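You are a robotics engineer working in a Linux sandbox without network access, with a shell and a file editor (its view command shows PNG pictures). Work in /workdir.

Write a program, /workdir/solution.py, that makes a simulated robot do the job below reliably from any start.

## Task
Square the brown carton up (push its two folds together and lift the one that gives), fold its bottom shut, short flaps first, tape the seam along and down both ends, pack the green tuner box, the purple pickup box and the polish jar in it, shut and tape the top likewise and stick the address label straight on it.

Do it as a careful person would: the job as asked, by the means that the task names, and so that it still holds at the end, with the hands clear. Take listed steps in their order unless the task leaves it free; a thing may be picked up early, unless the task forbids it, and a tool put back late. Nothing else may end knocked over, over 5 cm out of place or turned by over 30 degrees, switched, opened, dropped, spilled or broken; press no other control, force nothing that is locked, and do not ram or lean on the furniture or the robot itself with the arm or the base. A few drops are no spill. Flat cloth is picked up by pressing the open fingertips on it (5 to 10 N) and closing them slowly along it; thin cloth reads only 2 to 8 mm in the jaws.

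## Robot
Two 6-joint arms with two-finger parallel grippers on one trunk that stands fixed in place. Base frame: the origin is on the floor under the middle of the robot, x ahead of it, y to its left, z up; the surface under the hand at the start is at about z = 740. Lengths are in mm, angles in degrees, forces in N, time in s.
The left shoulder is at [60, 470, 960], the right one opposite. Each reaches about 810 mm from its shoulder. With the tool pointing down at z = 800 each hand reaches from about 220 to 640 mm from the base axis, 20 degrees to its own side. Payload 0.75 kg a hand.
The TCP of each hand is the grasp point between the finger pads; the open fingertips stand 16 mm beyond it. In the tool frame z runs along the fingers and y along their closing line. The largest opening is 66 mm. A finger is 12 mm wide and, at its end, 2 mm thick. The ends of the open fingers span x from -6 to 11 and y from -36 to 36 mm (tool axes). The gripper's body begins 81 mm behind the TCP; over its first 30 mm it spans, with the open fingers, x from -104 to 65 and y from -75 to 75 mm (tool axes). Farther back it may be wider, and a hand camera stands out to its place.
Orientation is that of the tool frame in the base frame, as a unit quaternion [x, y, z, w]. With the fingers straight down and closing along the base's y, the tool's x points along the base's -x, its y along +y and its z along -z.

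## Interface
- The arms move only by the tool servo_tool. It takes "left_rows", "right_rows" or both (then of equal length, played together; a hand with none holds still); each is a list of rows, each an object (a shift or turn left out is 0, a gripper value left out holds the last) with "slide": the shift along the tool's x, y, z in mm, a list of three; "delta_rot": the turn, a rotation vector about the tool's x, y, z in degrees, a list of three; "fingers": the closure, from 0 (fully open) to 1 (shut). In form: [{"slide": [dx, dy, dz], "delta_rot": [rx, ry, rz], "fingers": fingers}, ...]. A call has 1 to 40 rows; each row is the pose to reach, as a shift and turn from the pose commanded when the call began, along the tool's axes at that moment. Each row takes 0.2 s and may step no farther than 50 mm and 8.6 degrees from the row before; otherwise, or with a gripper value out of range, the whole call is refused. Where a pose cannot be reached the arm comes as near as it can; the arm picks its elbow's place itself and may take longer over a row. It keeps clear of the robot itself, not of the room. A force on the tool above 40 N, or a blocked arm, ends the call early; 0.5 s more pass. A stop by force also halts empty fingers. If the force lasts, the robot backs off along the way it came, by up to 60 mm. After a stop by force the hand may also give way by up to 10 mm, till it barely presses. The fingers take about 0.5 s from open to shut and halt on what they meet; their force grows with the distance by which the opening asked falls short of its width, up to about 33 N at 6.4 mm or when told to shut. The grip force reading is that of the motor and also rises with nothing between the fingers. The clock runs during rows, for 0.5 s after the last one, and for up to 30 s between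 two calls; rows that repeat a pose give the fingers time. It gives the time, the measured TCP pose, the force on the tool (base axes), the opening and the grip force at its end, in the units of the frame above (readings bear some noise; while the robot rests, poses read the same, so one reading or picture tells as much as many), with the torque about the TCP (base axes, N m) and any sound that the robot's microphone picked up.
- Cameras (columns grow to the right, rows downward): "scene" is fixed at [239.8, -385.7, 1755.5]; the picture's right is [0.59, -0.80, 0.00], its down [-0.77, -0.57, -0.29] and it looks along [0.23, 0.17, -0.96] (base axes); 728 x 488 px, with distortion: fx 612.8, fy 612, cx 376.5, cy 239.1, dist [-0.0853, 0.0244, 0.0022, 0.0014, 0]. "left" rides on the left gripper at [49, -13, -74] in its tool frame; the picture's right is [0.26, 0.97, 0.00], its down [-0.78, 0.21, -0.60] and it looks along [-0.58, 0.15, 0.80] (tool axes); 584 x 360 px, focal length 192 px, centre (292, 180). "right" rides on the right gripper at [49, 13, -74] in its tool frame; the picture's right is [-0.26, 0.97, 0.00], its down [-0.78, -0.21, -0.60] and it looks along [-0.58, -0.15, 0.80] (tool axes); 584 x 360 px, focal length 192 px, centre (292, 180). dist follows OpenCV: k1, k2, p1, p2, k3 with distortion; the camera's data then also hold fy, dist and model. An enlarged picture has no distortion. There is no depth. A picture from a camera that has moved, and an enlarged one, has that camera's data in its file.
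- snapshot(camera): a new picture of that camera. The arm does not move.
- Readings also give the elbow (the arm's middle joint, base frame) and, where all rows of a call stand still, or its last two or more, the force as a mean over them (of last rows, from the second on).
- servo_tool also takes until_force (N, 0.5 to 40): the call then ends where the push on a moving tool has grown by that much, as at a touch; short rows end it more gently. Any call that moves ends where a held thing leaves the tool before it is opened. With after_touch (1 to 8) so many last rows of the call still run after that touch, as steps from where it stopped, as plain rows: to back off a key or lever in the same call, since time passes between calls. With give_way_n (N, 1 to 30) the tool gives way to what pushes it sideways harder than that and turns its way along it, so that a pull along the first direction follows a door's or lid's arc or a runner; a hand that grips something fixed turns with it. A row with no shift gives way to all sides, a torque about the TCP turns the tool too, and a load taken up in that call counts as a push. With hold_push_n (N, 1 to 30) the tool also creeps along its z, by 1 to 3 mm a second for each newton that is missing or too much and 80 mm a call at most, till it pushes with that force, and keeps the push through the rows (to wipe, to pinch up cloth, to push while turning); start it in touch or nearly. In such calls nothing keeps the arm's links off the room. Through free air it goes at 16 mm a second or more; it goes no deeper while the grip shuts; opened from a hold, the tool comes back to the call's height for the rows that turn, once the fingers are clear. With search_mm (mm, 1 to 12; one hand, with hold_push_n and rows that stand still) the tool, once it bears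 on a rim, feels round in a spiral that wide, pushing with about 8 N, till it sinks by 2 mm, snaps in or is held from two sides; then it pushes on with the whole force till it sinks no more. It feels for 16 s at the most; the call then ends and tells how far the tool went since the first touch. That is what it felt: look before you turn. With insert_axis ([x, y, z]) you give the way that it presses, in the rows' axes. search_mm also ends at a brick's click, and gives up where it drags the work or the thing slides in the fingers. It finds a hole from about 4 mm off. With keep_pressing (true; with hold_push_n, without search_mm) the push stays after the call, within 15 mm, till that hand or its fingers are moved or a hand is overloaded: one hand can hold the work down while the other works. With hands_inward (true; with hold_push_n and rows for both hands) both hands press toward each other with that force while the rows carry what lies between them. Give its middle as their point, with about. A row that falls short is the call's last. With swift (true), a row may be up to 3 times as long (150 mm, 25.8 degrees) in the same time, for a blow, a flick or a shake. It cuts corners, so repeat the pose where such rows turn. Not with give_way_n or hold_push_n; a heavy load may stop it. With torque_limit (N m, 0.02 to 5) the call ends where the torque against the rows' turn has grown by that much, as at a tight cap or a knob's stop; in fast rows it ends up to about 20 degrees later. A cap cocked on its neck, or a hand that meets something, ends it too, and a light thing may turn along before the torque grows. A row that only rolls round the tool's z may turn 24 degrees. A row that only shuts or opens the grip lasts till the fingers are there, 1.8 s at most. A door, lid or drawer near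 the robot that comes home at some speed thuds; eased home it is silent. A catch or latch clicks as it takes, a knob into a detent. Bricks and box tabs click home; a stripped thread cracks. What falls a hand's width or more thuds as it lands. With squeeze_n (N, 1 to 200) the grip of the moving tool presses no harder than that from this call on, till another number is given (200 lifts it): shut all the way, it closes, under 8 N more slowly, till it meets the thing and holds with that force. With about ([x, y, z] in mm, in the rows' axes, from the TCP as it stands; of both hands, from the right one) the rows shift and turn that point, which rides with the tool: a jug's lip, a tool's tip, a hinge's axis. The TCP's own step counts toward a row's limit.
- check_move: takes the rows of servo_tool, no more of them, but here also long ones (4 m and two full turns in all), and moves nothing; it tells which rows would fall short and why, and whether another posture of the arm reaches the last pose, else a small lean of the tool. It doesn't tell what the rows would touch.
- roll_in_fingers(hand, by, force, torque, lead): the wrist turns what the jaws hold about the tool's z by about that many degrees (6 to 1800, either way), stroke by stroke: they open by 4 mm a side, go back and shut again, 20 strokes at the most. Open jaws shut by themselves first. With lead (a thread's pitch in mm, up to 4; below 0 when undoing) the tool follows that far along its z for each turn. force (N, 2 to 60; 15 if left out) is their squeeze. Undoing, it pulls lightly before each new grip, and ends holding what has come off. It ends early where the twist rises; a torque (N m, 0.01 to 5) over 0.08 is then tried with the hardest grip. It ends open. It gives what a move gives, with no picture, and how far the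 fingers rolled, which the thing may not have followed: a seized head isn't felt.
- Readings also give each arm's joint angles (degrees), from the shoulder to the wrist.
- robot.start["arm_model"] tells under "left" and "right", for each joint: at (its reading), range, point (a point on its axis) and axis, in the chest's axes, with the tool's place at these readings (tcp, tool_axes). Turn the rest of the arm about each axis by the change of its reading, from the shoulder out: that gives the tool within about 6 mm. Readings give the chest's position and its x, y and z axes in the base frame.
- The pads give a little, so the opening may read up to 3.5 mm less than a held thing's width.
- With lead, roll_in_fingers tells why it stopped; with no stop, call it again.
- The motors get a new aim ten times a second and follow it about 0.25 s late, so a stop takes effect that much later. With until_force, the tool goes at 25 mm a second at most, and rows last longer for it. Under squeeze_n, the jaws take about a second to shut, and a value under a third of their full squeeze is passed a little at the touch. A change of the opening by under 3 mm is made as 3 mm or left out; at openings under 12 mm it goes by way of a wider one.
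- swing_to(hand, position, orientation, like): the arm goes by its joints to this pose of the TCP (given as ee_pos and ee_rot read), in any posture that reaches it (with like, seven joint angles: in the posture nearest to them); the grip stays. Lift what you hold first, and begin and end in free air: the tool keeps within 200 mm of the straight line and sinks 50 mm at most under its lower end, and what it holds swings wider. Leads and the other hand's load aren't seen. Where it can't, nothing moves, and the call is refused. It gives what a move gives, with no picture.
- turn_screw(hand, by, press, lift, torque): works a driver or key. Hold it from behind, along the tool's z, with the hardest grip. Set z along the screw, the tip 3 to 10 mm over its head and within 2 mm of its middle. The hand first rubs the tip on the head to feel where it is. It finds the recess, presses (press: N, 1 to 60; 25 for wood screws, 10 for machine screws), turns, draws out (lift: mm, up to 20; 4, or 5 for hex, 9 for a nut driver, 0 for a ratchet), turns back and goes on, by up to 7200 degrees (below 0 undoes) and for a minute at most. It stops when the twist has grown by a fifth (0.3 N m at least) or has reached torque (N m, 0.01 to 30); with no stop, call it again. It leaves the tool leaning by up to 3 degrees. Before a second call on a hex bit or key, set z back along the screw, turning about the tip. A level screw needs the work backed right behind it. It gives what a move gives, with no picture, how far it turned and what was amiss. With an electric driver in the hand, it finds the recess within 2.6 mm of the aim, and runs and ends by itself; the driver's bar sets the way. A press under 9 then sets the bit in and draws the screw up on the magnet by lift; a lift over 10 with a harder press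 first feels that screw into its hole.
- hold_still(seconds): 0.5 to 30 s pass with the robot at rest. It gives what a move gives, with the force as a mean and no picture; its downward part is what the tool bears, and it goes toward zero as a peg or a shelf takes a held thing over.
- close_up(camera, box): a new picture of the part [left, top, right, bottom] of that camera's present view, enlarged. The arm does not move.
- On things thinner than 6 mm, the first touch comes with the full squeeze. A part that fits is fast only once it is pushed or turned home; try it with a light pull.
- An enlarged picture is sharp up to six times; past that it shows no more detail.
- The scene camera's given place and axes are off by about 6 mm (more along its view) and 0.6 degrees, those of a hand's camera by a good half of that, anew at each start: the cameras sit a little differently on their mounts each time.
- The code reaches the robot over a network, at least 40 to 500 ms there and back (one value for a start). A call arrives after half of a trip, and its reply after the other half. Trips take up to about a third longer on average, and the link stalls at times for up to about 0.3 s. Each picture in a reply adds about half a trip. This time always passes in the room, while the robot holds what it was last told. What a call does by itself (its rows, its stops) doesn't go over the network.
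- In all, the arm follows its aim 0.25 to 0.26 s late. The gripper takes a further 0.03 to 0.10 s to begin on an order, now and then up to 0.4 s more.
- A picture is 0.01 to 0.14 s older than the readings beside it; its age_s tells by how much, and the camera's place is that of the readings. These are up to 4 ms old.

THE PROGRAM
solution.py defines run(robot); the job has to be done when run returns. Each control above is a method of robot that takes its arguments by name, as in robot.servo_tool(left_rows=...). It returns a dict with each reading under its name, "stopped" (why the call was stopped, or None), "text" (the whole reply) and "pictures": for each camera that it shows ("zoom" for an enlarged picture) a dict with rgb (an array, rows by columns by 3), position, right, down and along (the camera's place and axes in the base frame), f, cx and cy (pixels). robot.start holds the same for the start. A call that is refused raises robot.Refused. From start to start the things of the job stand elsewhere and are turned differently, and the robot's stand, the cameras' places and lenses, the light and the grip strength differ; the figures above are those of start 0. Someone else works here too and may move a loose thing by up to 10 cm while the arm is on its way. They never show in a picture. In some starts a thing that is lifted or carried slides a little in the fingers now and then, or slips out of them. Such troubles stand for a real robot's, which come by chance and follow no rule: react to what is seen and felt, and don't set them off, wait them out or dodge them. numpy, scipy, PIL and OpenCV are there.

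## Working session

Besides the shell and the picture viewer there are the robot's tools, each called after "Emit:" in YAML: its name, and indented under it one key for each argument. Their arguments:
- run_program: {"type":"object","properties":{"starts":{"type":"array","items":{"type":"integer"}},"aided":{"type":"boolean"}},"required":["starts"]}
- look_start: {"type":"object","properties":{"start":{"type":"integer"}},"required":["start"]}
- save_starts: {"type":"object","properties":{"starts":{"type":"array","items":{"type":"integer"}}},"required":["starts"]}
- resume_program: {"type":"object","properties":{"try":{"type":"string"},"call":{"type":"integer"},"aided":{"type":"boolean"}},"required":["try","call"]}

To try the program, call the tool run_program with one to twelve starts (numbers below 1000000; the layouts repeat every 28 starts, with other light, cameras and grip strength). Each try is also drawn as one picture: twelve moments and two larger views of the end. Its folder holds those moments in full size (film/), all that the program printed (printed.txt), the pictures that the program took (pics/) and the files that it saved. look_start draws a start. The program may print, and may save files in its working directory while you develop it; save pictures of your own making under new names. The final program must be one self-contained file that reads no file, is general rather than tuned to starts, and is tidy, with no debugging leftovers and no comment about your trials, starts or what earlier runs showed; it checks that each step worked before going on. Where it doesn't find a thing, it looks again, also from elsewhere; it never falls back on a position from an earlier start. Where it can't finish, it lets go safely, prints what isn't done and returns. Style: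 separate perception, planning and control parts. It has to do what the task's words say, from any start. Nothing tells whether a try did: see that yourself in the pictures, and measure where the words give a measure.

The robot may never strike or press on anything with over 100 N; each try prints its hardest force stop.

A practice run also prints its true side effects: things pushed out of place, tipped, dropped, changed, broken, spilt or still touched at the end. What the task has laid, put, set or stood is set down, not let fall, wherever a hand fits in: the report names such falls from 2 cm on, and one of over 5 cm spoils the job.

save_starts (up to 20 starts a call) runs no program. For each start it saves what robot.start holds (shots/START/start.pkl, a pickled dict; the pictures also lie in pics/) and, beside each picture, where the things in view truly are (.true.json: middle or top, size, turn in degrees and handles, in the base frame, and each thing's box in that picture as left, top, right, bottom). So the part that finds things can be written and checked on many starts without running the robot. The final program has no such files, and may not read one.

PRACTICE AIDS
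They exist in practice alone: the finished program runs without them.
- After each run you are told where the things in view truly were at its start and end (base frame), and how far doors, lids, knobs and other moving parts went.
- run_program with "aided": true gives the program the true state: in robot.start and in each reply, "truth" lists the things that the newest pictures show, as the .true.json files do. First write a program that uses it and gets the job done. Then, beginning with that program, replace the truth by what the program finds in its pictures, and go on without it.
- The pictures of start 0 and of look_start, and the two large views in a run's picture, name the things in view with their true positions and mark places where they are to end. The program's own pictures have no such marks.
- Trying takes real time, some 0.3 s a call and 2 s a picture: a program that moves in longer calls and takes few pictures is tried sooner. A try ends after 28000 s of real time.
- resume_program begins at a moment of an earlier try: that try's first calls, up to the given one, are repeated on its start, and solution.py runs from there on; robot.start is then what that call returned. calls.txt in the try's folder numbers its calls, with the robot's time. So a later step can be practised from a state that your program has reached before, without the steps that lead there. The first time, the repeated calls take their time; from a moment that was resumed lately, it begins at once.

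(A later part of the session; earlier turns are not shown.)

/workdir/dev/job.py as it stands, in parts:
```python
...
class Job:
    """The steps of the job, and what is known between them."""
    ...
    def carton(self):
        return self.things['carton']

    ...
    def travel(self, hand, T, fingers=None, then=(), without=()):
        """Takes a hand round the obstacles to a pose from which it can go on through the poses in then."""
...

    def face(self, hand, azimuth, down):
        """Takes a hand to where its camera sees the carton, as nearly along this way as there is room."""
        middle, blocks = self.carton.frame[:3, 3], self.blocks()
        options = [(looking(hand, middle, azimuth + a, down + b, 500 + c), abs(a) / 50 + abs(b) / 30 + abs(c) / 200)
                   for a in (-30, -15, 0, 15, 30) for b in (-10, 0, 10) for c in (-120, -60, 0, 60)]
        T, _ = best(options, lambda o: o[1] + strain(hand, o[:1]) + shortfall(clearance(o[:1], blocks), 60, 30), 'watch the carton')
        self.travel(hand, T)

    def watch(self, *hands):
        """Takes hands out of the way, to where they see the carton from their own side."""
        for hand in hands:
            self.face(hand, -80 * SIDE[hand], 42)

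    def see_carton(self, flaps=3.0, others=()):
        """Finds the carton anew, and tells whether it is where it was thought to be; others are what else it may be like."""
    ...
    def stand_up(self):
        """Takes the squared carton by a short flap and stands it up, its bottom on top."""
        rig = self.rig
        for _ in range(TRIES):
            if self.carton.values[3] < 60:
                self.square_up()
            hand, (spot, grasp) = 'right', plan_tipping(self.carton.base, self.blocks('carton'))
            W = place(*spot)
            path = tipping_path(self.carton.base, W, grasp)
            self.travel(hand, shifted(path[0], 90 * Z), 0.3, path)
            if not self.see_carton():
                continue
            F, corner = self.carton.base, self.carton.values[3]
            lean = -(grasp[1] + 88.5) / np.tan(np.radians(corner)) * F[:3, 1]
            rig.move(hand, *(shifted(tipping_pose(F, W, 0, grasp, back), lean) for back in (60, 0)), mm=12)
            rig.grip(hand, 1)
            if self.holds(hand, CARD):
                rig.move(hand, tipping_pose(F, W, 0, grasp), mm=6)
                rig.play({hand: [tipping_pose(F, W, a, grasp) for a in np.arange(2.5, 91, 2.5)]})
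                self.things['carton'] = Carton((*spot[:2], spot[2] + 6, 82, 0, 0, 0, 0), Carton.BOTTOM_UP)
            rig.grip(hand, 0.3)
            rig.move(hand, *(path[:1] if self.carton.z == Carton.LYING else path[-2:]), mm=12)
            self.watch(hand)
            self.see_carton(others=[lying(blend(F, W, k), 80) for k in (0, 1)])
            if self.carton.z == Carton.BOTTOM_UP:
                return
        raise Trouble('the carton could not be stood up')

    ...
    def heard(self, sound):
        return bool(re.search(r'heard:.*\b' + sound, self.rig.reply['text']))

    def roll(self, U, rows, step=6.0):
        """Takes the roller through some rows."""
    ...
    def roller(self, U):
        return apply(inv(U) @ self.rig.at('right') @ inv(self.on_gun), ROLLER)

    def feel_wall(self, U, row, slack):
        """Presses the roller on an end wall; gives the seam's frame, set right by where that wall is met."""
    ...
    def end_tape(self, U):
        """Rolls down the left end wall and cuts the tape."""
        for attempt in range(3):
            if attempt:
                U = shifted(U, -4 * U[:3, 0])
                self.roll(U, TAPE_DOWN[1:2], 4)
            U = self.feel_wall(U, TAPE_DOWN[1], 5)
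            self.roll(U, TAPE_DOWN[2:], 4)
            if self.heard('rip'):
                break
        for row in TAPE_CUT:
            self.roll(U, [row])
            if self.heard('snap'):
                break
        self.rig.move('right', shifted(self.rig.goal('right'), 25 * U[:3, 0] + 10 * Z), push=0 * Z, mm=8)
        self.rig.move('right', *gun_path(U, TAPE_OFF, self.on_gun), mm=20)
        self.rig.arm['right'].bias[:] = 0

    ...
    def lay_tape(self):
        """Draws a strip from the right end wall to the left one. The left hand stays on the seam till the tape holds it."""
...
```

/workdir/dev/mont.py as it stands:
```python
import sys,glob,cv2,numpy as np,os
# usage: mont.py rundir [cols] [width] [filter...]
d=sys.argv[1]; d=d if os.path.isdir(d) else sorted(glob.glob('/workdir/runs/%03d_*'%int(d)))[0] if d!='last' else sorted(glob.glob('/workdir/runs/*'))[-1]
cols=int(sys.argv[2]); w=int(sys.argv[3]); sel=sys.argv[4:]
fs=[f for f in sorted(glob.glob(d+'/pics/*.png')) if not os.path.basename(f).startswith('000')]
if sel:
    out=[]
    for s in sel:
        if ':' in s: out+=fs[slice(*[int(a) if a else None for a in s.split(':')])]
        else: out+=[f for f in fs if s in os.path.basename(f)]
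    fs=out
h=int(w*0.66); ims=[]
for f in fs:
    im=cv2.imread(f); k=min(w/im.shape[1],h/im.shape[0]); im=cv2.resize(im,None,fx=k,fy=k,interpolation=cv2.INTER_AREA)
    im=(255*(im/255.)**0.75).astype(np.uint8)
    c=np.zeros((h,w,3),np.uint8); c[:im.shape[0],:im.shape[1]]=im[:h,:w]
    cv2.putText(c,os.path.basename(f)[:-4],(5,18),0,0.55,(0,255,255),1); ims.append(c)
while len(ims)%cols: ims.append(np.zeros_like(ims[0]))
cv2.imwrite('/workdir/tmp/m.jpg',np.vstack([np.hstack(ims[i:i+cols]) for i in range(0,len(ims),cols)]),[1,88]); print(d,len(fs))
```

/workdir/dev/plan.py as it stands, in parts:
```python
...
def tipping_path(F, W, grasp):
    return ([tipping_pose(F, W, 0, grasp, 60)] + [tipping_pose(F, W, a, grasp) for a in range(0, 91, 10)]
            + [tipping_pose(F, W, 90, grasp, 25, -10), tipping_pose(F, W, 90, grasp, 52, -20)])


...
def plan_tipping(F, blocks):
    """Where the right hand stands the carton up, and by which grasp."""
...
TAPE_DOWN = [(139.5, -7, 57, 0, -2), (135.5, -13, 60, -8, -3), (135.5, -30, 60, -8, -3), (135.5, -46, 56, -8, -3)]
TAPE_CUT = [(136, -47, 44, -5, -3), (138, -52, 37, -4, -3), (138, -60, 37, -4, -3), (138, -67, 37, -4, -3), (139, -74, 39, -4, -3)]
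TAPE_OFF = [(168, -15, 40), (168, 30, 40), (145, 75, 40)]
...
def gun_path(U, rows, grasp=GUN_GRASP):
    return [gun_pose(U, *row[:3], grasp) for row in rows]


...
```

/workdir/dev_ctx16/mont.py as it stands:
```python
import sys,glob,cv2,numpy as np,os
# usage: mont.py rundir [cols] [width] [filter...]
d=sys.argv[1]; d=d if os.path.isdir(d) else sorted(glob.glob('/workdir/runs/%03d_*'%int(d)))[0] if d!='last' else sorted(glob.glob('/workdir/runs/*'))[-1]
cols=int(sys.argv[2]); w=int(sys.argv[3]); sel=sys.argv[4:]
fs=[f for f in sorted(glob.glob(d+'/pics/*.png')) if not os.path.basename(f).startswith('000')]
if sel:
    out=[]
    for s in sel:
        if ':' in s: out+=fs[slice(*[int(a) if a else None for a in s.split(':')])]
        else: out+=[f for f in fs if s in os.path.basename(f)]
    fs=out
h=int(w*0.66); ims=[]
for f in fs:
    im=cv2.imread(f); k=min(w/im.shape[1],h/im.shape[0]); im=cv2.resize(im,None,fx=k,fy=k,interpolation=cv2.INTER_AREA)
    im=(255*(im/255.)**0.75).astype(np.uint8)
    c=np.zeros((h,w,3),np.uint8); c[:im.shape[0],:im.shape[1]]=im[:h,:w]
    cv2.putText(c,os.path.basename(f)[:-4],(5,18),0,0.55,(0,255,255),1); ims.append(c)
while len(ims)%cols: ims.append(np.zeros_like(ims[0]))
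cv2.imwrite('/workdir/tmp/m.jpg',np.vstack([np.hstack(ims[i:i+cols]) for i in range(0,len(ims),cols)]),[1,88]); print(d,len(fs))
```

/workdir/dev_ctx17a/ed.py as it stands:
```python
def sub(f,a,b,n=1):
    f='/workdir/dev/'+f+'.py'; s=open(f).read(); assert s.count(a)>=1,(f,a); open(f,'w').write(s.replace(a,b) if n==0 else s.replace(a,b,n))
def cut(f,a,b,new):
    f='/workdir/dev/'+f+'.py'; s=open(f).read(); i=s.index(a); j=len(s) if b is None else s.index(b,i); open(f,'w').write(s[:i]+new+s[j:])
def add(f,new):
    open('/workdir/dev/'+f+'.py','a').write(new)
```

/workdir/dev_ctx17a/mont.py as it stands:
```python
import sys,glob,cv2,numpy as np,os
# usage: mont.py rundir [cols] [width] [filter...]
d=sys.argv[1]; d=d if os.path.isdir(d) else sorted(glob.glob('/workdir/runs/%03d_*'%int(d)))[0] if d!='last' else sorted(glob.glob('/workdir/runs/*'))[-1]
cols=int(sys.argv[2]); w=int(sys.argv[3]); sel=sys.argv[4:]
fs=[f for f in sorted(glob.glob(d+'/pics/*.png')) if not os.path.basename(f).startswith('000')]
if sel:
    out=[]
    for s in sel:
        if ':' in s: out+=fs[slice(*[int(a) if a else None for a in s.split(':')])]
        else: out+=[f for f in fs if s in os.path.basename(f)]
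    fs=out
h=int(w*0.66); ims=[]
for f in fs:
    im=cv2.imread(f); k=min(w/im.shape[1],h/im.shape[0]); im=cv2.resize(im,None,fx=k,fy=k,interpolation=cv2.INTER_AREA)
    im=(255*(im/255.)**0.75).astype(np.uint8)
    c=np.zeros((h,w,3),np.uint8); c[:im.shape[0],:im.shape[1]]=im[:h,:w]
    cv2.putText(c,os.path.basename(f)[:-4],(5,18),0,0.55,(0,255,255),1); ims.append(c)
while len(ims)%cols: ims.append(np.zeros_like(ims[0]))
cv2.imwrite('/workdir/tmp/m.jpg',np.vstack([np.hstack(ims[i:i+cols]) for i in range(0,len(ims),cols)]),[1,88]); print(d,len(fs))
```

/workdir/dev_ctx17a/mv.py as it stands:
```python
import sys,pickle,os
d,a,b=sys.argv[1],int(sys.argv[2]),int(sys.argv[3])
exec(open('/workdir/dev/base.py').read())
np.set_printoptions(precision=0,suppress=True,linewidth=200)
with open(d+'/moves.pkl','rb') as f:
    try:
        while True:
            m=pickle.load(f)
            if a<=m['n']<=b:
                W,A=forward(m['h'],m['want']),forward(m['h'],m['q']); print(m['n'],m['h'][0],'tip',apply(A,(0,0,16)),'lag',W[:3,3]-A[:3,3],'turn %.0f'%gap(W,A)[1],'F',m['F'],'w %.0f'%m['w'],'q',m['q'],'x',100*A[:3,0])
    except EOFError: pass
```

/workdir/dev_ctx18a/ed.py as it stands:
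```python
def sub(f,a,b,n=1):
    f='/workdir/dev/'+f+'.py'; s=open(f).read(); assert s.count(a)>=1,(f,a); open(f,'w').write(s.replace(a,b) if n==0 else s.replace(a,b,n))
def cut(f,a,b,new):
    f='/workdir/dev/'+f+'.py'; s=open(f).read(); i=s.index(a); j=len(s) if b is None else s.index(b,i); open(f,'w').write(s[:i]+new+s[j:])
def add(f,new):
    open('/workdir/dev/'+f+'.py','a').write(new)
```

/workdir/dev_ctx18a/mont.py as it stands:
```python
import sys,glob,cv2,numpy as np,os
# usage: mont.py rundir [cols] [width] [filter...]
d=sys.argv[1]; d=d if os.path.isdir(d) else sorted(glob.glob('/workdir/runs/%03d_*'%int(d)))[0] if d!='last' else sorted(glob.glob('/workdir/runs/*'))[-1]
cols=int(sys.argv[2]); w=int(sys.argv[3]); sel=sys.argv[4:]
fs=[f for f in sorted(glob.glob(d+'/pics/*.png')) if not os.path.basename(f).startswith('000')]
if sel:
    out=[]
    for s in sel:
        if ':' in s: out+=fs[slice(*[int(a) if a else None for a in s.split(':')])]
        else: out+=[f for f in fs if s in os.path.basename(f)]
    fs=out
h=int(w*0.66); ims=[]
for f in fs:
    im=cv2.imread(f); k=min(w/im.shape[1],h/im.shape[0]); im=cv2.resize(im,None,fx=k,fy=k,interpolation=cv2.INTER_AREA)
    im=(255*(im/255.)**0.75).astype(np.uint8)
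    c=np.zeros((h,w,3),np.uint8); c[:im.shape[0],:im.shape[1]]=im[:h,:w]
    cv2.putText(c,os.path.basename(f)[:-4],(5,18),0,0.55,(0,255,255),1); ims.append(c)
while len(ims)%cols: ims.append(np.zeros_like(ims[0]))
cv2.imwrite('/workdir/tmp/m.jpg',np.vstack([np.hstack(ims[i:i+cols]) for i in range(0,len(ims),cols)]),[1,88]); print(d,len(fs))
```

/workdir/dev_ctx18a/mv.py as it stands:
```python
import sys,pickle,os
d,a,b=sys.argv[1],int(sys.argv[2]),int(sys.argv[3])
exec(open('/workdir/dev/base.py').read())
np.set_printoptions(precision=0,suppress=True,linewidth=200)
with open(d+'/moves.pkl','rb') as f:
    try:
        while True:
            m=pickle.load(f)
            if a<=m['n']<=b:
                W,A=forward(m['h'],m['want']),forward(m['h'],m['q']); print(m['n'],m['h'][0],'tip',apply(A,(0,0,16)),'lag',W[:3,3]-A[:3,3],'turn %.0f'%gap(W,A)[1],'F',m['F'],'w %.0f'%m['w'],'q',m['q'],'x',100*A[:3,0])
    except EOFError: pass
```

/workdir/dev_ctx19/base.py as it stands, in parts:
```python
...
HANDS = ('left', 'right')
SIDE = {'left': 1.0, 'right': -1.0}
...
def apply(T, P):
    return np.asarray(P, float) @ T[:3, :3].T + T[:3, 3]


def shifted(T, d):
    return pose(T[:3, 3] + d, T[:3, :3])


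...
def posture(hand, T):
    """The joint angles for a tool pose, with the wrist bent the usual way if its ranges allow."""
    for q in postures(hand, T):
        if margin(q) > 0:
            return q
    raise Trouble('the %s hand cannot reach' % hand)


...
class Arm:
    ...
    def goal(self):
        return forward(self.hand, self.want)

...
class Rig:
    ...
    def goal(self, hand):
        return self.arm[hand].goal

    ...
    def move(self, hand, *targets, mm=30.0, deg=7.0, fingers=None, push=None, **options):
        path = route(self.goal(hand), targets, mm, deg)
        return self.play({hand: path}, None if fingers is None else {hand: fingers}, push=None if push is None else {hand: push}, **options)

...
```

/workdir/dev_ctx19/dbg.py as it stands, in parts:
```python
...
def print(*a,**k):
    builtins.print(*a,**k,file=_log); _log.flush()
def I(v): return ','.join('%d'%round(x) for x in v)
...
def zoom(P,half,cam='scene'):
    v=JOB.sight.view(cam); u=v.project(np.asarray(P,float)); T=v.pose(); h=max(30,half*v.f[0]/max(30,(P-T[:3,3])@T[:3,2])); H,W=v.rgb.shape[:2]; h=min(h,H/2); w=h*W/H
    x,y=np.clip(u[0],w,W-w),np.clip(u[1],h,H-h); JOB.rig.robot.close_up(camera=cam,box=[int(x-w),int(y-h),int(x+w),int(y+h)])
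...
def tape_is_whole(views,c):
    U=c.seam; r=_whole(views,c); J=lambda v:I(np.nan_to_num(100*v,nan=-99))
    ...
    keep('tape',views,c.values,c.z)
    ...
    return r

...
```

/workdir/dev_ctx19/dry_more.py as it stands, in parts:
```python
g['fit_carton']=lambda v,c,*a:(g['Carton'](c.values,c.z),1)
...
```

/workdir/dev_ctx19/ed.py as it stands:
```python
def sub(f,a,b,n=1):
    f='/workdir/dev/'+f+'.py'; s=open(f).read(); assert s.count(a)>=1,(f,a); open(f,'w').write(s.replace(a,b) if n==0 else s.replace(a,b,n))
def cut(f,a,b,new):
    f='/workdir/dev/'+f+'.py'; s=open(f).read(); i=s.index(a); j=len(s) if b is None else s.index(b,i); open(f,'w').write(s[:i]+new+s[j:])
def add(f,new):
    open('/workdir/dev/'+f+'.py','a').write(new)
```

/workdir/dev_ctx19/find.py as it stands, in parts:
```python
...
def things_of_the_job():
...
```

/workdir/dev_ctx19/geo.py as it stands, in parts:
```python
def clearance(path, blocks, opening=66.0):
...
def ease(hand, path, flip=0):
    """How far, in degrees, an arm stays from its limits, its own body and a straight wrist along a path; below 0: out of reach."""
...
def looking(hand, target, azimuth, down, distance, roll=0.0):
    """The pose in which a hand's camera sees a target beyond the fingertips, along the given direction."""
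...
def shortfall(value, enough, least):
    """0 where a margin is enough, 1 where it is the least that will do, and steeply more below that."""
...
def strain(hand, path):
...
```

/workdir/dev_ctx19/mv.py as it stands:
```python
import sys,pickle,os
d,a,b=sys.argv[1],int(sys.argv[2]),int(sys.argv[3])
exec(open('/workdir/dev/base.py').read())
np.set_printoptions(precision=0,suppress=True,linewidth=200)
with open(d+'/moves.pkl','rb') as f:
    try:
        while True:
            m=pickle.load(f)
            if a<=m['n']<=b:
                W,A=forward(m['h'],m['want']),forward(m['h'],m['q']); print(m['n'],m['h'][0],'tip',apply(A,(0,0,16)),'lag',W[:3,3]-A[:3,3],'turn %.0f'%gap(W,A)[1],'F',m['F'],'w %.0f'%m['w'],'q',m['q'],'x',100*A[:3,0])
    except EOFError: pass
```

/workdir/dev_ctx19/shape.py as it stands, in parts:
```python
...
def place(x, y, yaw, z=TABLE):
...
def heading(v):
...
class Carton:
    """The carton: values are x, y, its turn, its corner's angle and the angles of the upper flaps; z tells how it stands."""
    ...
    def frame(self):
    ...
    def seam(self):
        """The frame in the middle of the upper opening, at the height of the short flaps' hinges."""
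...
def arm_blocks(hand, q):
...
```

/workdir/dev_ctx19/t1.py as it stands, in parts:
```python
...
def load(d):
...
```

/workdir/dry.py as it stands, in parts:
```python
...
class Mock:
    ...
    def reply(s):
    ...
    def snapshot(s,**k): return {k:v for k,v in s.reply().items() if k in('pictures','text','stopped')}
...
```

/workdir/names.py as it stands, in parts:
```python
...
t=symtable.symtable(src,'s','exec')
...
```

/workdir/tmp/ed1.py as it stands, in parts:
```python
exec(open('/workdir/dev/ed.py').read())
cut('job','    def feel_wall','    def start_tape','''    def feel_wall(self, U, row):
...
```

```bash
cd /workdir && cat > dev/x.py <<'E'
def _end(self,U):
    rig=self.rig
    zoom(apply(U,(130,0,0)),60); rig.robot.snapshot(camera='left')
    U=self.feel_wall(U,TAPE_DOWN[1],5)
    for z in range(-17,-48,-5):
        self.roll(U,[(135.5,z,60 if z>-32 else 58,-8,-3)],4)
        print('     F',I(rig.arm['right'].force@U[:3,:3]),'T',np.array(rig.reply['right_torque'])@U[:3,:3])
        if z in (-17,-32,-47): zoom(apply(U,(130,0,0)),60); rig.robot.snapshot(camera='left'); rig.robot.snapshot(camera='right')
    for row in TAPE_CUT[:2]:
        self.roll(U,[row])
    rig.move('right', shifted(rig.goal('right'), 25 * U[:3, 0] + 10 * Z), push=0 * Z, mm=8)
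    rig.move('right', *gun_path(U, TAPE_OFF, self.on_gun), mm=20)
    rig.arm['right'].bias[:] = 0
Job.end_tape=_end
def x_once(j):
    j.watch('right'); j.see_carton(); j.lay_tape()
    for hand in HANDS: j.face(hand, heading(-SIDE[hand] * j.carton.seam[:3, 0]), 32)
    j.see_carton(1.0); tape_is_whole(j.views, j.carton)
E
./mk.py x_once x @97_6:close_flaps
```

```text
resume /workdir/runs/097_start6 state n 517 first call 1 3.1 s servo_tool
```

Emit:
resume_program:
  try: "097_start6"
  call: 517
  aided: true

```text
start 6: the program ran to its end; ended at 1157 s after 88 calls; force stops 0; side effects: none; picture: runs/098_start6/film.png
truly, at the start (base frame, mm): green tuner box middle [362.0, 56.0, 757.0], turned -145.0 degrees; brown carton inside top [440.0, -174.0, 828.0], turned -107.0 degrees; purple pickup box middle [480.0, 245.0, 759.0], turned -129.0 degrees; polish jar middle [350.0, 220.0, 761.0], turned -36.0 degrees; address label middle [542.0, 64.0, 815.0], turned -85.0 degrees; brown carton front bottom flap middle [393.0, -160.0, 742.0], turned to 0.0 degrees (shut 90.0, open 0.0); brown carton left bottom flap middle [406.0, -127.0, 749.0], turned to 0.0 degrees (shut 90.0, open 0.0); brown carton back bottom flap middle [344.0, -323.0, 752.0], turned to 0.0 degrees (shut 90.0, open 0.0); brown carton left wall middle [493.0, -153.0, 749.0], turned to 2.0 degrees (shut 90.0, open 0.0); brown carton back wall middle [434.0, -350.0, 752.0], turned to 178.0 degrees (shut 90.0, open 0.0); label feeder middle [602.0, 68.0, 777.0], turned -85.0 degrees; brown carton front top flap middle [573.0, -214.0, 742.0], turned to 0.0 degrees (shut 90.0, open 0.0); brown carton left top flap middle [579.0, -179.0, 749.0], turned to 0.0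 degrees (shut 90.0, open 0.0); brown carton back top flap middle [524.0, -376.0, 752.0], turned to 0.0 degrees (shut 90.0, open 0.0)
truly, at the end (base frame, mm): brown carton middle [502.0, -167.0, 792.0], turned -56.0 degrees; address label middle [542.0, 64.0, 815.0], turned -85.0 degrees; red tape gun middle [585.0, -568.0, 769.0], turned 0.0 degrees; brown carton left top flap middle [384.0, -149.0, 839.0], turned to 90.0 degrees (shut 90.0, open 0.0); brown carton left wall middle [360.0, -113.0, 792.0], turned to 91.5 degrees (shut 90.0, open 0.0); brown carton right top flap middle [474.0, -278.0, 839.0], turned to 90.0 degrees (shut 90.0, open 0.0); brown carton right wall middle [497.0, -315.0, 792.0], turned to 91.5 degrees (shut 90.0, open 0.0); brown carton back top flap middle [391.0, -236.0, 843.0], turned to 90.1 degrees (shut 90.0, open 0.0); brown carton front top flap middle [466.0, -191.0, 843.0], turned to 90.2 degrees (shut 90.0, open 0.0); brown carton back wall middle [355.0, -261.0, 792.0], turned to 88.5 degrees (shut 90.0, open 0.0); brown carton right bottom flap middle [474.0, -278.0, 745.0], turned to 89.7 degrees (shut 90.0, open 0.0); brown carton back bottom flap middle [391.0, -236.0, 742.0], turned to 90.0 degrees (shut 90.0, open 0.0); label feeder middle [602.0, 68.0, 777.0], turned -85.0 degrees
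truly, parts that move: brown carton front bottom flap turns from 90 (shut) to 0 (open) degrees: 0 at the start, -0.1 to 90.3 on the way, 90 at the end; brown carton left bottom flap turns from 90 (shut) to 0 (open) degrees: 0 at the start, -0.2 to 113 on the way, 89.7 at the end; brown carton back bottom flap turns from 90 (shut) to 0 (open) degrees: 0 at the start, -1.2 to 90.3 on the way, 90 at the end; brown carton left wall turns from 90 (shut) to 0 (open) degrees: 2 at the start, 2 to 135 on the way, 91.5 at the end; brown carton back wall turns from 90 (shut) to 0 (open) degrees: 178 at the start, 45 to 178 on the way, 88.5 at the end; brown carton front top flap turns from 90 (shut) to 0 (open) degrees: 0 at the start, -0.9 to 90.3 on the way, 90.2 at the end; brown carton left top flap turns from 90 (shut) to 0 (open) degrees: 0 at the start, 0 to 102.5 on the way, 90 at the end; brown carton back top flap turns from 90 (shut) to 0 (open) degrees: 0 at the start, -1.8 to 90.3 on the way, 90.1 at the end
```

```bash
cd /workdir && cut -c1-150 runs/098_start6/log.txt | sed -n '5,60p'; python3 dev/mont.py runs/098_start6 4 470 -24:-8 2>&1 | tail -3; ls runs/098_start6/pics/*.png | tail -28 | xargs -n1 basename | tr '\n' ' '
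```

```text
     ~  C 502,-167,792 y-56.0 t90; wall 91; Tlrfb 90,90,90,90
   gunfit -3,-1,-1 1,-15,-1 0.91
  gun #535 U0 -134,1,-46 phi -43 lag -1,-1,1 w 22
  gun #536 U0 -131,0,-44 phi -44 lag -3,0,0 w 22 rip
  gun #537 U5 -132,1,-42 phi -44 lag -2,0,-2 w 22
  gun #538 U5 -128,1,7 phi -43 lag -5,0,-2 w 23 snap rip rip
  gun #539 U5 -94,-1,21 phi -18 lag -9,1,0 w 22 rip rip
  gun #540 U5 -87,-1,19 phi -14 lag -6,-1,-1 w 22 rip
  gun #541 U5 22,2,16 phi -12 lag -2,-2,1 w 22 rip rip rip
[steady] #545 t=1073 | L 437,-110,853 lag 2,0,0 F 10,-8,15 w 0 q 45,56,57,70,45,-94
     ~  C 502,-167,792 y-56.0 t90; wall 91; Tlrfb 90,90,90,90
  gun #547 U0 54,5,15 phi -6 lag -4,-4,3 w 22 rip
   follow #550 0.86 428,-208,34,89,90,92,90,92 err -2,10,0,-3
  gun #551 U0 116,3,10 phi 49 lag 0,-3,1 w 22 rip rip
  gun #552 U0 119,3,9 phi 49 lag -1,-3,2 w 22
  gun #553 U0 123,4,9 phi 49 lag -1,-3,2 w 22
  gun #554 U0 127,4,9 phi 49 lag -1,-3,2 w 22
  gun #555 U0 137,7,6 phi 48 lag -5,-5,4 w 22
  gun #556 U0 142,9,-2 phi 48 lag -4,-6,10 w 22
  gun #557 U3 142,3,-8 phi 56 lag 0,-2,-1 w 22
  gun #561 U3 130,3,-12 phi 60 lag 6,0,-1 w 22
  gun #562 U-2 130,3,-16 phi 60 lag 5,0,4 w 23 rip
  gun #563 U-6 133,2,-17 phi 60 lag 3,0,3 w 23
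  gun #564 U-6 133,2,-18 phi 60 lag 4,0,0 w 23
     F 16,-6,-3 T [ 0.  -0.8 -0.3]
  gun #569 U-6 133,2,-22 phi 60 lag 4,0,-1 w 23
     F 8,1,0 T [ 0.1 -0.8 -0.3]
  gun #570 U-6 133,2,-27 phi 59 lag 4,0,-1 w 23 rip
     F 6,2,0 T [ 0.1 -0.9 -0.3]
  gun #571 U-6 132,3,-35 phi 58 lag 4,-1,3 w 23
     F 22,-11,-7 T [-0.1 -0.8 -0.2]
  gun #576 U-6 132,3,-37 phi 57 lag 5,0,-1 w 23 snap rip
     F 11,-3,0 T [-0.1 -0.7 -0.2]
  gun #577 U-6 132,3,-43 phi 57 lag 6,-1,-1 w 23
     F 8,-1,1 T [ 0.  -0.9 -0.2]
  gun #578 U-6 132,3,-48 phi 57 lag 6,-1,-1 w 23
     F 10,-2,1 T [-0.  -0.9 -0.3]
  gun #583 U-6 132,3,-48 phi 44 lag 3,-1,1 w 23 snap
  gun #584 U-6 139,1,-49 phi 37 lag -1,-2,-3 w 23
plan reach the tape gun 0 0.1
[put] #593 t=1136 | R 552,-578,865 lag 3,1,3 F -2,-1,-7 w 53
   see #600 0.89 429,-209,34,88,90,92,90,92 err -1,9,0,-3
  TAPE True R 41,40,40,39,38,39,43,39,38 L 55,54,52,51,50,48,46,46,44 T min 55
     ~ x_once done #605 t=1153 cpu 2: C 502,-167,792 y-56.0 t90; wall 91; Blrfb -,89,-,90; Tlrfb 90,90,90,90
runs/098_start6 16
599_scene.png 601_left.png 602_right.png 603_scene.png 611_scene.png 612_zoom.png 613_left.png 618_scene.png 619_zoom.png 620_left.png 621_right.png 625_scene.png 626_zoom.png 627_left.png 628_right.png 632_scene.png 633_zoom.png 634_left.png 635_right.png 647_right.png 651_left.png 652_right.png 653_scene.png 654_left.png 655_zoom.png 656_right.png 657_zoom.png 658_scene.png 
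```

```bash
cd /workdir && python3 - <<'E'
exec(open('/workdir/dev/ed.py').read())
sub('job',"""            U = self.feel_wall(U, TAPE_DOWN[1], 5)
            self.roll(U, TAPE_DOWN[2:], 4)
            if self.heard('rip'):
                break""","""            U = self.feel_wall(U, TAPE_DOWN[1], 2.5)
            self.roll(U, TAPE_DOWN[2:], 4)
            if self.heard('rip') and self.roller(U)[0] > TAPE_DOWN[-1][0] - 6.5:
                break""")
E
sed -n 22,40p runs/097_start26/log.txt | cut -c1-200;  python3 dev/mv.py runs/097_start26 178 192 | cut -c1-150; sed -n 172,192p runs/097_start27/log.txt | cut -c1-200; python3 dev/mv.py runs/097_start27 552 566 | cut -c1-150
```

```text
plan square the carton ((-75 180) 75) 2.6
   see #131 0.92 456,-201,0,3,2,0,1,3 err -3,-3,-1,1
[bend_corners] #165 t=355 | R 429,-374,928 lag 2,0,-2 F 10,1,-1 w 66
     ~  C 463,-267,742 y-91.0 t0; wall 84
[lift_fold] #168 t=359 | L 421,17,1155 lag 0,-2,-1 F -16,14,-13 w 0 q 43,28,38,22,82,-33 | R 431,-394,995 lag 0,0,1 F 2,1,-6 w 66
     ~  C 463,-267,742 y-91.0 t0; wall 71
   see #174 0.94 459,-268,-1,72,1,0,0,-1 err -4,-1,0,0
     ~ square_up done #175 t=365 cpu 46: C 463,-267,742 y-91.0 t0; wall 71
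plan stand the carton u ((390 -170 40) (1 50 5 0)) 0.1
   see #180 0.92 460,-267,-1,70,1,0,0,0 err -3,0,0,-1
   !186 stopped in row 6 (right hand): the force on the tool passed its limit at 40 N (the readings are from after the stop) (hand on the other arm); the commanded pose is now the measured one
   see #191 0.58 0.58 0.82 385,-125,81,76,1,1,-1,1 err -4,-1,0,0
     ~ stand_up done #192 t=410 cpu 2: C 356,-206,876 y-9.0 t90; wall 76; Blrfb 1,0,1,0
plan find room to work (400 -200 30) 1.1
plan fold the back flap (90 45 180) 0.5
plan hold the short fla (-83 40 0 42 180) 0.1
plan fold the front fla (-97 -38 0 0) 0.4
plan press the back fla (-88 -68 180 -10) 0.9
plan fold the right fla (0 -15 0) 3.1
181 r tip [ 370. -193.  880.] lag [ 0.  1. -3.] turn 1 F [-3. -6.  6.] w 46 q [  72.   32.  131. -105.   81.  163.] x [  -8.    1. -100.]
182 r tip [ 371. -189.  882.] lag [-1. -3. -5.] turn 2 F [-1. -4.  7.] w 6 q [  71.   32.  131. -106.   81.  165.] x [  -7.    3. -100.]
183 r tip [ 371. -144.  886.] lag [ 0.  0. -8.] turn 1 F [-4. -9. 12.] w 2 q [  74.   35.  121. -101.   80.  155.] x [  -7.   -0. -100.]
184 r tip [347. -47. 973.] lag [ 2.  1. -3.] turn 0 F [-11. -15.  -4.] w 2 q [ 55.  37.  48.   1. 100.  15.] x [-76. -64.   8.]
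185 r tip [348. -47. 973.] lag [ 1.  1. -2.] turn 0 F [ -8. -10.  -2.] w 46 q [ 55.  38.  47.   1. 100.  15.] x [-76. -64.   9.]
187 r tip [ 352. -448. 1174.] lag [ 3.  4. -2.] turn 1 F [0. 1. 3.] w 46 q [-24. -11.  87.  42. 109. -91.] x [-13. -75. -65.]
   ease 1,-2,3 9
[fold_left] #539 t=953 | L 472,-87,840 lag 1,-2,3 F -2,2,8 w 40
     ~  C 523,-166,792 y-61.0 t90; wall 89; Blrfb -,89,90,90; Tlrfb 102,49,0,0
   ease 1,-1,3 9
   follow #546 0.77 441,-205,28,92,100,2,50,0 err -4,3,-1,3
   press r 2,1,1 7
   follow #551 0.90 442,-204,29,91,100,2,100,0 err -3,4,0,2
[pin_right] #551 t=966 | R 442,-297,835 lag 2,1,1 F 2,0,8 w 0
     ~  C 523,-166,792 y-61.0 t90; wall 89; Blrfb 89,89,90,90; Tlrfb 102,100,0,0
   ease 2,-1,3 9
[bend_back] #554 t=971 | L 468,-90,848 lag 0,-3,3 F -7,17,8 w 4
   follow #559 0.89 438,-207,29,91,92,0,92,50 err -5,3,0,2
[take_over] #561 t=979 | R 517,-271,886 lag 2,0,-2 F 0,-1,4 w 2
   !562 stopped in row 12 (left hand): the force on the tool passed its limit at 40 N (the readings are from after the stop); the commanded pose is now the measured one
[hand_over] #562 t=982 | L 417,-74,877 lag 0,0,0 F -7,17,2 w 27 | R 502,-248,884 lag 15,-24,-4 F -3,1,2 w 3
     ~  C 479,-140,803 y-49.0 t90; wall 89; Blrfb 89,89,90,90; Tlrfb 88,86,53,0
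   see #568 0.75 411,-199,40,91,92,3,92,51 err -3,3,0,2
   see #572 0.83 411,-200,41,91,92,3,92,51 err -3,2,1,2
   press r -2,5,-2 13
   press r 0,6,-1 13
   follow #581 0.88 418,-206,35,91,90,3,90,90 err -4,5,0,2
553 l tip [471. -85. 847.] lag [-4. -9.  0.] turn 2 F [3. 0. 6.] w 22 q [ 58.  48.  67. -42.  23.  22.] x [-12.  76. -64.]
554 l tip [468. -90. 848.] lag [ 0. -3.  3.] turn 2 F [-7. 17.  8.] w 4 q [ 65.  54.  66. -86.  39.  45.] x [ 14.  89. -43.]
555 r tip [ 466. -335.  911.] lag [3. 1. 0.] turn 0 F [-12.   1.  -1.] w 0 q [-1. 32. 82. 40. 93. 52.] x [-32.  59.  74.]
556 r tip [ 519. -318.  906.] lag [ 2.  1. -1.] turn 0 F [2. 0. 4.] w 43 q [-6. 34. 93. 69. 79. -3.] x [-83.  24.  51.]
560 r tip [ 517. -271.  886.] lag [ 2.  0. -3.] turn 1 F [ 3. -0.  4.] w 43 q [-0. 36. 95. 73. 74. -5.] x [-83.  24.  51.]
561 r tip [ 517. -271.  886.] lag [ 2.  0. -2.] turn 1 F [ 0. -1.  4.] w 2 q [ 0. 36. 95. 73. 74. -5.] x [-83.  24.  51.]
564 l tip [ 298. -132.  939.] lag [ -2.   1. -13.] turn 2 F [ 1. -0. -5.] w 46 q [ 71.  33.  74. -13.  31.  18.] x [-35.  63. -69.]
```

```bash
cd /workdir && sed -n '/^class Arm/,$p' dev/base.py; cat dev/geo.py
```

```text
class Arm:
    """One arm: where it truly is, where it is wanted, and the order that makes up for offsets, sag and friction."""

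    def __init__(self, hand):
        self.hand = hand
        self.offset = np.zeros(6)
        self.bias = np.zeros(6)
        self.drag = np.zeros(6)
        self.push, self.point, self.load = np.zeros(3), vec(0, 0, 16), []
        self.read = self.want = self.sent = None
        self.in_step = False

    @property
    def q(self):
        return self.read + self.offset

    @property
    def at(self):
        return forward(self.hand, self.q)

    @property
    def goal(self):
        return forward(self.hand, self.want)

    @property
    def lag(self):
        return self.goal[:3, 3] - self.at[:3, 3]

    def stay(self):
        self.want, self.sent, self.drag, self.push = self.q, forward(self.hand, self.read), np.zeros(6), np.zeros(3)
        self.in_step = False

    def order(self, q, drag, push):
        weight = torques(self.hand, q, WEIGHTS)
        sag = vec(0, 0.17, -0.1, 0, 0, 0) - vec(0, 0.25, 0, 0.79, 1.0, 0) * weight
        friction = vec(0.2, 0.56 + 0.07 * abs(weight[1]), 0.4, 0.23, 0.24, 0.2)
        effort = torques(self.hand, q, [(3, self.point, push)] + self.load) / STIFFNESS
        return np.clip(q - self.offset + sag + effort + self.bias + drag * friction, LOW + 0.3, HIGH - 0.3)

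    def orders(self, qs, pushes):
        want, drag, out = self.want, self.drag, []
        for q, push in zip(qs, pushes):
            drag = np.clip(drag + (q - want) / 0.25, -1, 1)
            want = q
            out.append((want, drag, push, forward(self.hand, self.order(q, drag, push))))
        return out


class Rig:
    """The two arms, driven by true poses."""

    def __init__(self, robot):
        self.robot = robot
        self.arm = {h: Arm(h) for h in HANDS}
        self.take(robot.start)
        for arm in self.arm.values():
            arm.stay()

    def take(self, reply):
        short = re.search(r'.*out of reach.*', reply['text'])
        self.reply = reply = dict(reply, stopped=reply.get('stopped') or (short and short.group()))
        for h, arm in self.arm.items():
            arm.read = refined(h, np.delete(np.array(reply[h + '_joint angles'], float), 2), reply[h + '_ee_pos'])
            arm.force = np.array(reply.get(h + '_mean force', reply[h + '_force']), float)
            arm.width = reply[h + '_grip_width']
        return reply

    def goal(self, hand):
        return self.arm[hand].goal

    def at(self, hand):
        return self.arm[hand].at

    def play(self, paths, fingers=None, **options):
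        """Takes the hands through their poses, one pose a row."""
        joints = {h: list(accumulate(path, lambda q, T: nearest(h, T, q), initial=self.arm[h].want))[1:] for h, path in paths.items()}
        return self.drive(joints, fingers, **options)

    def drive(self, joints, fingers=None, push=None, loose=False, **options):
        """Plays joint angles; push gives the force that a hand is to exert at the end, or one for each row."""
        n, plan = max(len(qs) for qs in joints.values()), {}
        for h, qs in joints.items():
            arm = self.arm[h]
            forces = np.asarray((push or {}).get(h, arm.push), float)
            forces = np.linspace(arm.push, forces, n + 1)[1:] if forces.ndim == 1 else forces
            plan[h] = arm.orders(qs + qs[-1:] * (n - len(qs)), forces)
        grips = [{h: {'fingers': float(np.ravel(f)[min(i, np.size(f) - 1)])} for h, f in (fingers or {}).items()} for i in range(n)]
        first = 0
        while first < n:
            steps, last, rows = [], {h: self.arm[h].sent for h in plan}, {}
            for i in range(first, min(first + 40, n)):
                k = max(len(line(last[h], plan[h][i][3], 48.0, 8.3)) for h in plan)
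                steps += [(i, j + 1 == k, {h: blend(last[h], plan[h][i][3], (j + 1) / k) for h in plan}) for j in range(k)]
                last = steps[-1][2]
            for h in plan:
                moves = [(i, inv(self.arm[h].sent) @ sent[h]) for i, _, sent in steps[:40]]
                rows[h + '_rows'] = [{'slide': D[:3, 3].tolist(), 'delta_rot': rotvec(D[:3, :3]).tolist(), **grips[i].get(h, {})} for i, D in moves]
            reply = self.take(self.robot.servo_tool(**rows, **options))
            stop = reply['stopped'] or ''
            row = re.search(r'row (\d+)', stop)
            i, reached, sent = steps[min(int(row.group(1)) if row else 40, 40, len(steps)) - 1]
            first = i + reached
            for h in plan:
                self.arm[h].want, self.arm[h].drag, self.arm[h].push, self.arm[h].sent = *plan[h][i][:3], sent[h]
            if stop:
                self.recover(stop, plan)
                if not (loose and 'left the tool' in stop):
                    break
        self.reply = reply
        return reply

    def recover(self, stop, moving):
        """After a stop both arms are told to stay where they are: one that was not at fault takes up its push again."""
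        for h, arm in self.arm.items():
            if h + ' hand' in stop or list(moving) == [h]:
                arm.stay()
            elif 'out of reach' not in stop:
                arm.sent, arm.in_step = forward(h, arm.read), False
        for h, arm in self.arm.items():
            if h not in moving and arm.push.any() and 'out of reach' not in stop:
                self.drive({h: [arm.want]})

    def move(self, hand, *targets, mm=30.0, deg=7.0, fingers=None, push=None, **options):
        path = route(self.goal(hand), targets, mm, deg)
        return self.play({hand: path}, None if fingers is None else {hand: fingers}, push=None if push is None else {hand: push}, **options)

    def touch(self, hand, way, distance, give=4.0, step=3.0):
        """Steps on from free air till the hand stays behind by give; tells whether it met something."""
        arm, way = self.arm[hand], unit(way)
        least = np.inf
        for _ in range(int(np.ceil(distance / step))):
            self.move(hand, shifted(arm.goal, step * way))
            least = min(least, arm.lag @ way)
            if self.reply['stopped'] or arm.lag @ way > least + give:
                return True
        return False

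    def both(self, L, R, mm=30.0, deg=7.0, fingers=None, **options):
        ends = {'left': L, 'right': R}
        n = max(len(line(self.goal(h), T, mm, deg)) for h, T in ends.items())
        return self.play({h: [blend(self.goal(h), T, (i + 1) / n) for i in range(n)] for h, T in ends.items()}, fingers, **options)

    def grip(self, hand, closure, rows=3, **options):
        return self.drive({hand: [self.arm[hand].want] * rows}, {hand: closure}, **options)

    def swing(self, hand, q):
        arm = self.arm[hand]
        drag = np.clip((q - arm.q) / 0.25, -1, 1)
        order = arm.order(q, drag, np.zeros(3))
        T = forward(hand, order)
        try:
            reply = self.take(self.robot.swing_to(hand=hand, position=T[:3, 3].tolist(), like=np.insert(order, 2, 0.0).tolist(),
                                                  orientation=Rotation.from_matrix(T[:3, :3]).as_quat().tolist()))
        except self.robot.Refused:
            return arm.stay()
        arm.want, arm.drag, arm.push, arm.sent, arm.in_step = q, drag, np.zeros(3), T, True
        if reply['stopped']:
            arm.stay()

    def lower(self, hand, *targets, mm=15.0):
        """Takes a hand down from pose to pose while nothing is in its way; tells whether it got through."""
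        return all(not self.move(hand, T, mm=mm)['stopped'] and self.arm[hand].lag[2] > -9 for T in targets)

    def trim(self, hand):
        """In free air: takes what the arm still lags, as under a load, into its later orders."""
        arm = self.arm[hand]
        arm.bias = np.clip(arm.bias + arm.want - arm.q, -6, 6)


def route(A, targets, mm=30.0, deg=7.0):
    path = []
    for B in targets:
        path += line(A, B, mm, deg)
        A = B
    return path
def clearance(path, blocks, opening=66.0):
    points = hand_points(opening)
    points = np.vstack([apply(T, points) for T in path])
    return min([999.0] + [float(b.distance(points).min()) for b in blocks])


def ease(hand, path, flip=0):
    """How far, in degrees, an arm stays from its limits, its own body and a straight wrist along a path; below 0: out of reach."""
    first = postures(hand, path[0])
    qs = follow(hand, path, first[flip]) if first else None
    if qs is None or min(margin(q) for q in qs) < 0.5:
        return -99.0
    points = np.vstack([apply(T, hand_points()) for T in path])
    own = np.hypot(points[:, 0] - 60, points[:, 1] - 470 * SIDE[hand]).min() - 95
    step = np.abs(np.diff(qs, axis=0)).max() if len(qs) > 1 else 0
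    return min(min(margin(q) for q in qs), (qs[:, 2].min() - 18), 160 - qs[:, 2].max(), np.abs(qs[:, 4]).min() - 4,
               PLATFORM.distance(points).min() - 8, POST.distance(points).min(), own, 60 - step)


def way_round(hand, qa, qb, blocks, held=None, attempt=0):
    """Joint angles that take an arm from qa to qb clear of the obstacles."""
    room = 25.0 + 15 * attempt
    points = hand_points() if held is None else np.vstack([hand_points(), held])
    blocks = blocks + [TOP, PLATFORM, POST, column(hand)]

    def free(q):
        _, fore, _, tool = links(hand, q)
        P = np.vstack([apply(tool, points), apply(fore, FOREARM)])
        return np.array([b.distance(P).min() for b in blocks]), tool[:3, 3]

    (ca, pa), (cb, pb) = free(qa), free(qb)

    def steps(a, b):
        n = int(np.ceil(np.max(np.abs(b - a) / (3, 3, 4, 6, 6, 6)))) + 1
        return np.linspace(a, b, n + 1)[1:]

    def passable(a, b):
        qs = steps(a, b)
        for q in qs[np.argsort(np.arange(len(qs)) % 4, kind='stable')]:
            c, p = free(q)
            need = np.minimum(room, np.minimum(ca + 0.15 * np.linalg.norm(p - pa), cb + 0.15 * np.linalg.norm(p - pb)) - 3)
            if (c < need).any():
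                return False
        return True

    def length(qs):
        return np.linalg.norm(np.diff(qs, axis=0) * (1, 1, 1, 0.6, 0.6, 0.4), axis=1).sum()

    if passable(qa, qb):
        return list(steps(qa, qb))
    rng = np.random.default_rng(attempt)
    low, high = vec(-25, -45, 20, -150, 8, -172), vec(100, 68, 150, 150, 118, 172)
    for spread in (0.5, 1.0, 1.6):
        near = [[q] + [v for v in (np.clip(q + spread * rng.normal((0, -14, 0, 0, -8, 0), (16, 14, 14, 14, 22, 14)), low, high)
                                   for _ in range(30)) if passable(q, v)] for q in (qa, qb)]
        for way in sorted(([qa, a, b, qb] for a in near[0] for b in near[1]), key=length)[:150]:
            if passable(way[1], way[2]):
                return [q for a, b in zip(way, way[1:]) if a is not b for q in steps(a, b)]
    raise Trouble('the %s arm finds no way round' % hand)


def looking(hand, target, azimuth, down, distance, roll=0.0):
    """The pose in which a hand's camera sees a target beyond the fingertips, along the given direction."""
    R = level(azimuth, down, roll) @ ry(9)
    return pose(np.asarray(target, float) - distance * direction(azimuth, down) - R @ vec(49, -13 * SIDE[hand], -74), R)


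def bearing(hand, point):
    return heading(np.asarray(point)[:2] - (60, 470 * SIDE[hand]))


def shortfall(value, enough, least):
    """0 where a margin is enough, 1 where it is the least that will do, and steeply more below that."""
    return (max(enough - value, 0) / (enough - least)) ** 2


def strain(hand, path):
    return shortfall(ease(hand, path), 20, 3)


def best(options, cost, what, limit=4.0):
    """The option of the least cost, which has to be under the limit."""
    value, option = min(((cost(o), o) for o in options), key=lambda pair: pair[0], default=(np.inf, None))
    if value > limit:
        raise Trouble('no way to %s' % what)
    return option
```

```bash
cd /workdir && sed -n '/^def arm_blocks/,/^$/p;/^def posture(/,/^$/p' dev/shape.py dev/base.py dev/geo.py && python3 - <<'E'
exec(open('/workdir/dev/ed.py').read())
sub('job',"""    def face(self, hand, azimuth, down):
        \"\"\"Takes a hand to where its camera sees the carton, as nearly along this way as there is room.\"\"\"
        middle, blocks = self.carton.frame[:3, 3], self.blocks()
""","""    def face(self, hand, azimuth, down, avoid=()):
        \"\"\"Takes a hand to where its camera sees the carton, as nearly along this way as there is room.\"\"\"
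        middle, blocks = self.carton.frame[:3, 3], self.blocks() + list(avoid)
""")
sub('job',"for c in (-120, -60, 0, 60)]","for c in (-120, -60, 0, 60, 120)]")
sub('job',"""            self.travel(hand, shifted(path[0], 90 * Z), 0.3, path)
            if not self.see_carton():
                continue
            F, corner""","""            self.face('left', -80, 42, [b for T in path[::3] for b in arm_blocks(hand, posture(hand, T))])
            self.travel(hand, shifted(path[0], 90 * Z), 0.3, path)
            if not self.see_carton():
                continue
            F, corner""")
E
./all.sh; cat >> dev/dry_more.py <<'E'
E
cat > tmp/a2.py <<'E'
import pickle,glob
for d in sorted(glob.glob('/workdir/runs/09[137]_*')):
    sts=[]
    with open(d+'/states.pkl','rb') as f:
        try:
            while True: sts.append(pickle.load(f))
        except EOFError: pass
    st=[s for s in sts if s['name']=='square_up']
    if not st: continue
    st=st[0]; things=dict(things_of_the_job(),carton=Carton())
    for k,(v,z) in st['things'].items(): things[k].values,things[k].z=v,z
    c=things['carton']; bl=[b for n,t in things.items() if t.values is not None and n!='carton' for b in t.blocks]
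    spot,grasp=plan_tipping(c.base,bl); path=tipping_path(c.base,place(*spot),grasp)
    av=[b for T in path[::3] for b in arm_blocks('right',posture('right',T))]
    middle=c.frame[:3,3]; blocks=bl+c.blocks+av
    options = [(looking('left', middle, -80 + a, 42 + b, 500 + cc), abs(a) / 50 + abs(b) / 30 + abs(cc) / 200) for a in (-30, -15, 0, 15, 30) for b in (-10, 0, 10) for cc in (-120, -60, 0, 60,120)]
    cost=lambda o: o[1] + strain('left', o[:1]) + shortfall(clearance(o[:1], blocks), 60, 30)
    o=min(options,key=cost)
    print(d[-11:],spot,grasp,'ease %.0f'%max(ease('right',path,0),ease('right',path,1)),I(o[0][:3,3]),'%.1f clear %.0f'%(cost(o),clearance(o[:1],av)))
E
python3 dev/t9.py "exec(open('/workdir/tmp/a2.py').read())"
```

```text
def arm_blocks(hand, q):
    upper, fore, _, tool = links(hand, q)
    return [Block(upper @ pose((15, 0, 150)), (110, 80, 380)), Block(fore @ pose((0, 0, 150)), (70, 75, 340)),
            Block(tool @ pose((-19, 0, -105)), (172, 50, 75)), Block(tool @ pose((0, 0, -85)), (52, 152, 30)),
            Block(tool @ pose((0, 0, -28)), (44, 100, 88)), Block(tool @ pose((0, 0, -165)), (66, 60, 130))]

def posture(hand, T):
    """The joint angles for a tool pose, with the wrist bent the usual way if its ranges allow."""
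    for q in postures(hand, T):
        if margin(q) > 0:
            return q
    raise Trouble('the %s hand cannot reach' % hand)

plan stand the carton u ((390 -170 40) (1 50 5 0)) 0.1
091_start10 (390, -170, 40) (1, 50, 5, 0) ease 17 443,146,1132 0.0 clear 100
plan stand the carton u ((360 -230 40) (1 50 28 0)) 0.9
091_start12 (360, -230, 40) (1, 50, 28, 0) ease 6 366,50,1132 0.0 clear 54
plan stand the carton u ((360 -230 40) (1 50 28 0)) 0.9
091_start18 (360, -230, 40) (1, 50, 28, 0) ease 6 322,31,1078 0.5 clear 50
plan stand the carton u ((360 -230 40) (1 50 28 0)) 0.9
091_start19 (360, -230, 40) (1, 50, 28, 0) ease 6 370,60,1172 0.3 clear 60
plan stand the carton u ((360 -230 40) (1 50 28 0)) 0.9
091_start20 (360, -230, 40) (1, 50, 28, 0) ease 6 409,63,1132 0.0 clear 57
plan stand the carton u ((350 -230 20) (-1 50 28 0)) 0.7
091_start44 (350, -230, 20) (-1, 50, 28, 0) ease 10 380,114,1132 0.0 clear 340
plan stand the carton u ((360 -230 40) (1 50 20 0)) 0.2
/091_start5 (360, -230, 40) (1, 50, 20, 0) ease 17 464,210,1131 0.0 clear 192
plan stand the carton u ((360 -230 40) (1 50 28 0)) 0.9
/091_start9 (360, -230, 40) (1, 50, 28, 0) ease 6 386,38,1132 0.2 clear 47
plan stand the carton u ((350 -230 20) (-1 50 28 0)) 0.4
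093_start11 (350, -230, 20) (-1, 50, 28, 0) ease 13 414,202,1132 0.0 clear 364
plan stand the carton u ((350 -230 20) (-1 50 28 0)) 0.7
093_start13 (350, -230, 20) (-1, 50, 28, 0) ease 9 410,143,1131 0.0 clear 357
plan stand the carton u ((360 -230 40) (1 50 28 0)) 0.9
093_start15 (360, -230, 40) (1, 50, 28, 0) ease 6 372,70,1172 0.3 clear 70
plan stand the carton u ((360 -230 40) (1 50 28 0)) 0.9
/093_start3 (360, -230, 40) (1, 50, 28, 0) ease 6 396,88,1173 0.3 clear 83
plan stand the carton u ((360 -230 40) (1 50 28 0)) 0.9
093_start44 (360, -230, 40) (1, 50, 28, 0) ease 6 381,107,1132 0.0 clear 107
plan stand the carton u ((360 -230 40) (1 50 20 0)) 0.3
/093_start5 (360, -230, 40) (1, 50, 20, 0) ease 15 464,215,1132 0.0 clear 192
plan stand the carton u ((390 -170 40) (1 50 5 0)) 0.1
/093_start8 (390, -170, 40) (1, 50, 5, 0) ease 16 435,124,1131 0.0 clear 78
plan stand the carton u ((390 -170 40) (1 50 5 0)) 0.3
097_start17 (390, -170, 40) (1, 50, 5, 0) ease 16 409,129,1173 0.3 clear 89
plan stand the carton u ((360 -230 40) (1 50 28 0)) 0.9
097_start21 (360, -230, 40) (1, 50, 28, 0) ease 6 402,165,1132 0.0 clear 158
plan stand the carton u ((360 -230 40) (1 50 20 0)) 0.2
097_start22 (360, -230, 40) (1, 50, 20, 0) ease 16 415,56,1132 0.0 clear 56
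plan stand the carton u ((360 -230 40) (1 50 28 0)) 0.9
097_start23 (360, -230, 40) (1, 50, 28, 0) ease 6 404,73,1132 0.0 clear 68
plan stand the carton u ((350 -230 20) (-1 50 28 0)) 0.6
097_start24 (350, -230, 20) (-1, 50, 28, 0) ease 10 381,158,1132 0.0 clear 352
plan stand the carton u ((350 -230 20) (-1 50 28 0)) 0.7
097_start25 (350, -230, 20) (-1, 50, 28, 0) ease 9 385,111,1133 0.0 clear 341
plan stand the carton u ((390 -170 40) (1 50 5 0)) 0.2
097_start26 (390, -170, 40) (1, 50, 5, 0) ease 14 501,38,1078 0.6 clear 61
plan stand the carton u ((360 -230 40) (1 50 28 0)) 0.9
097_start27 (360, -230, 40) (1, 50, 28, 0) ease 6 402,154,1132 0.0 clear 147
plan stand the carton u ((360 -230 40) (1 50 28 0)) 0.9
097_start56 (360, -230, 40) (1, 50, 28, 0) ease 6 394,88,1172 0.3 clear 84
plan stand the carton u ((390 -170 40) (1 50 5 0)) 0.1
/097_start6 (390, -170, 40) (1, 50, 5, 0) ease 16 383,111,1172 0.3 clear 80
```

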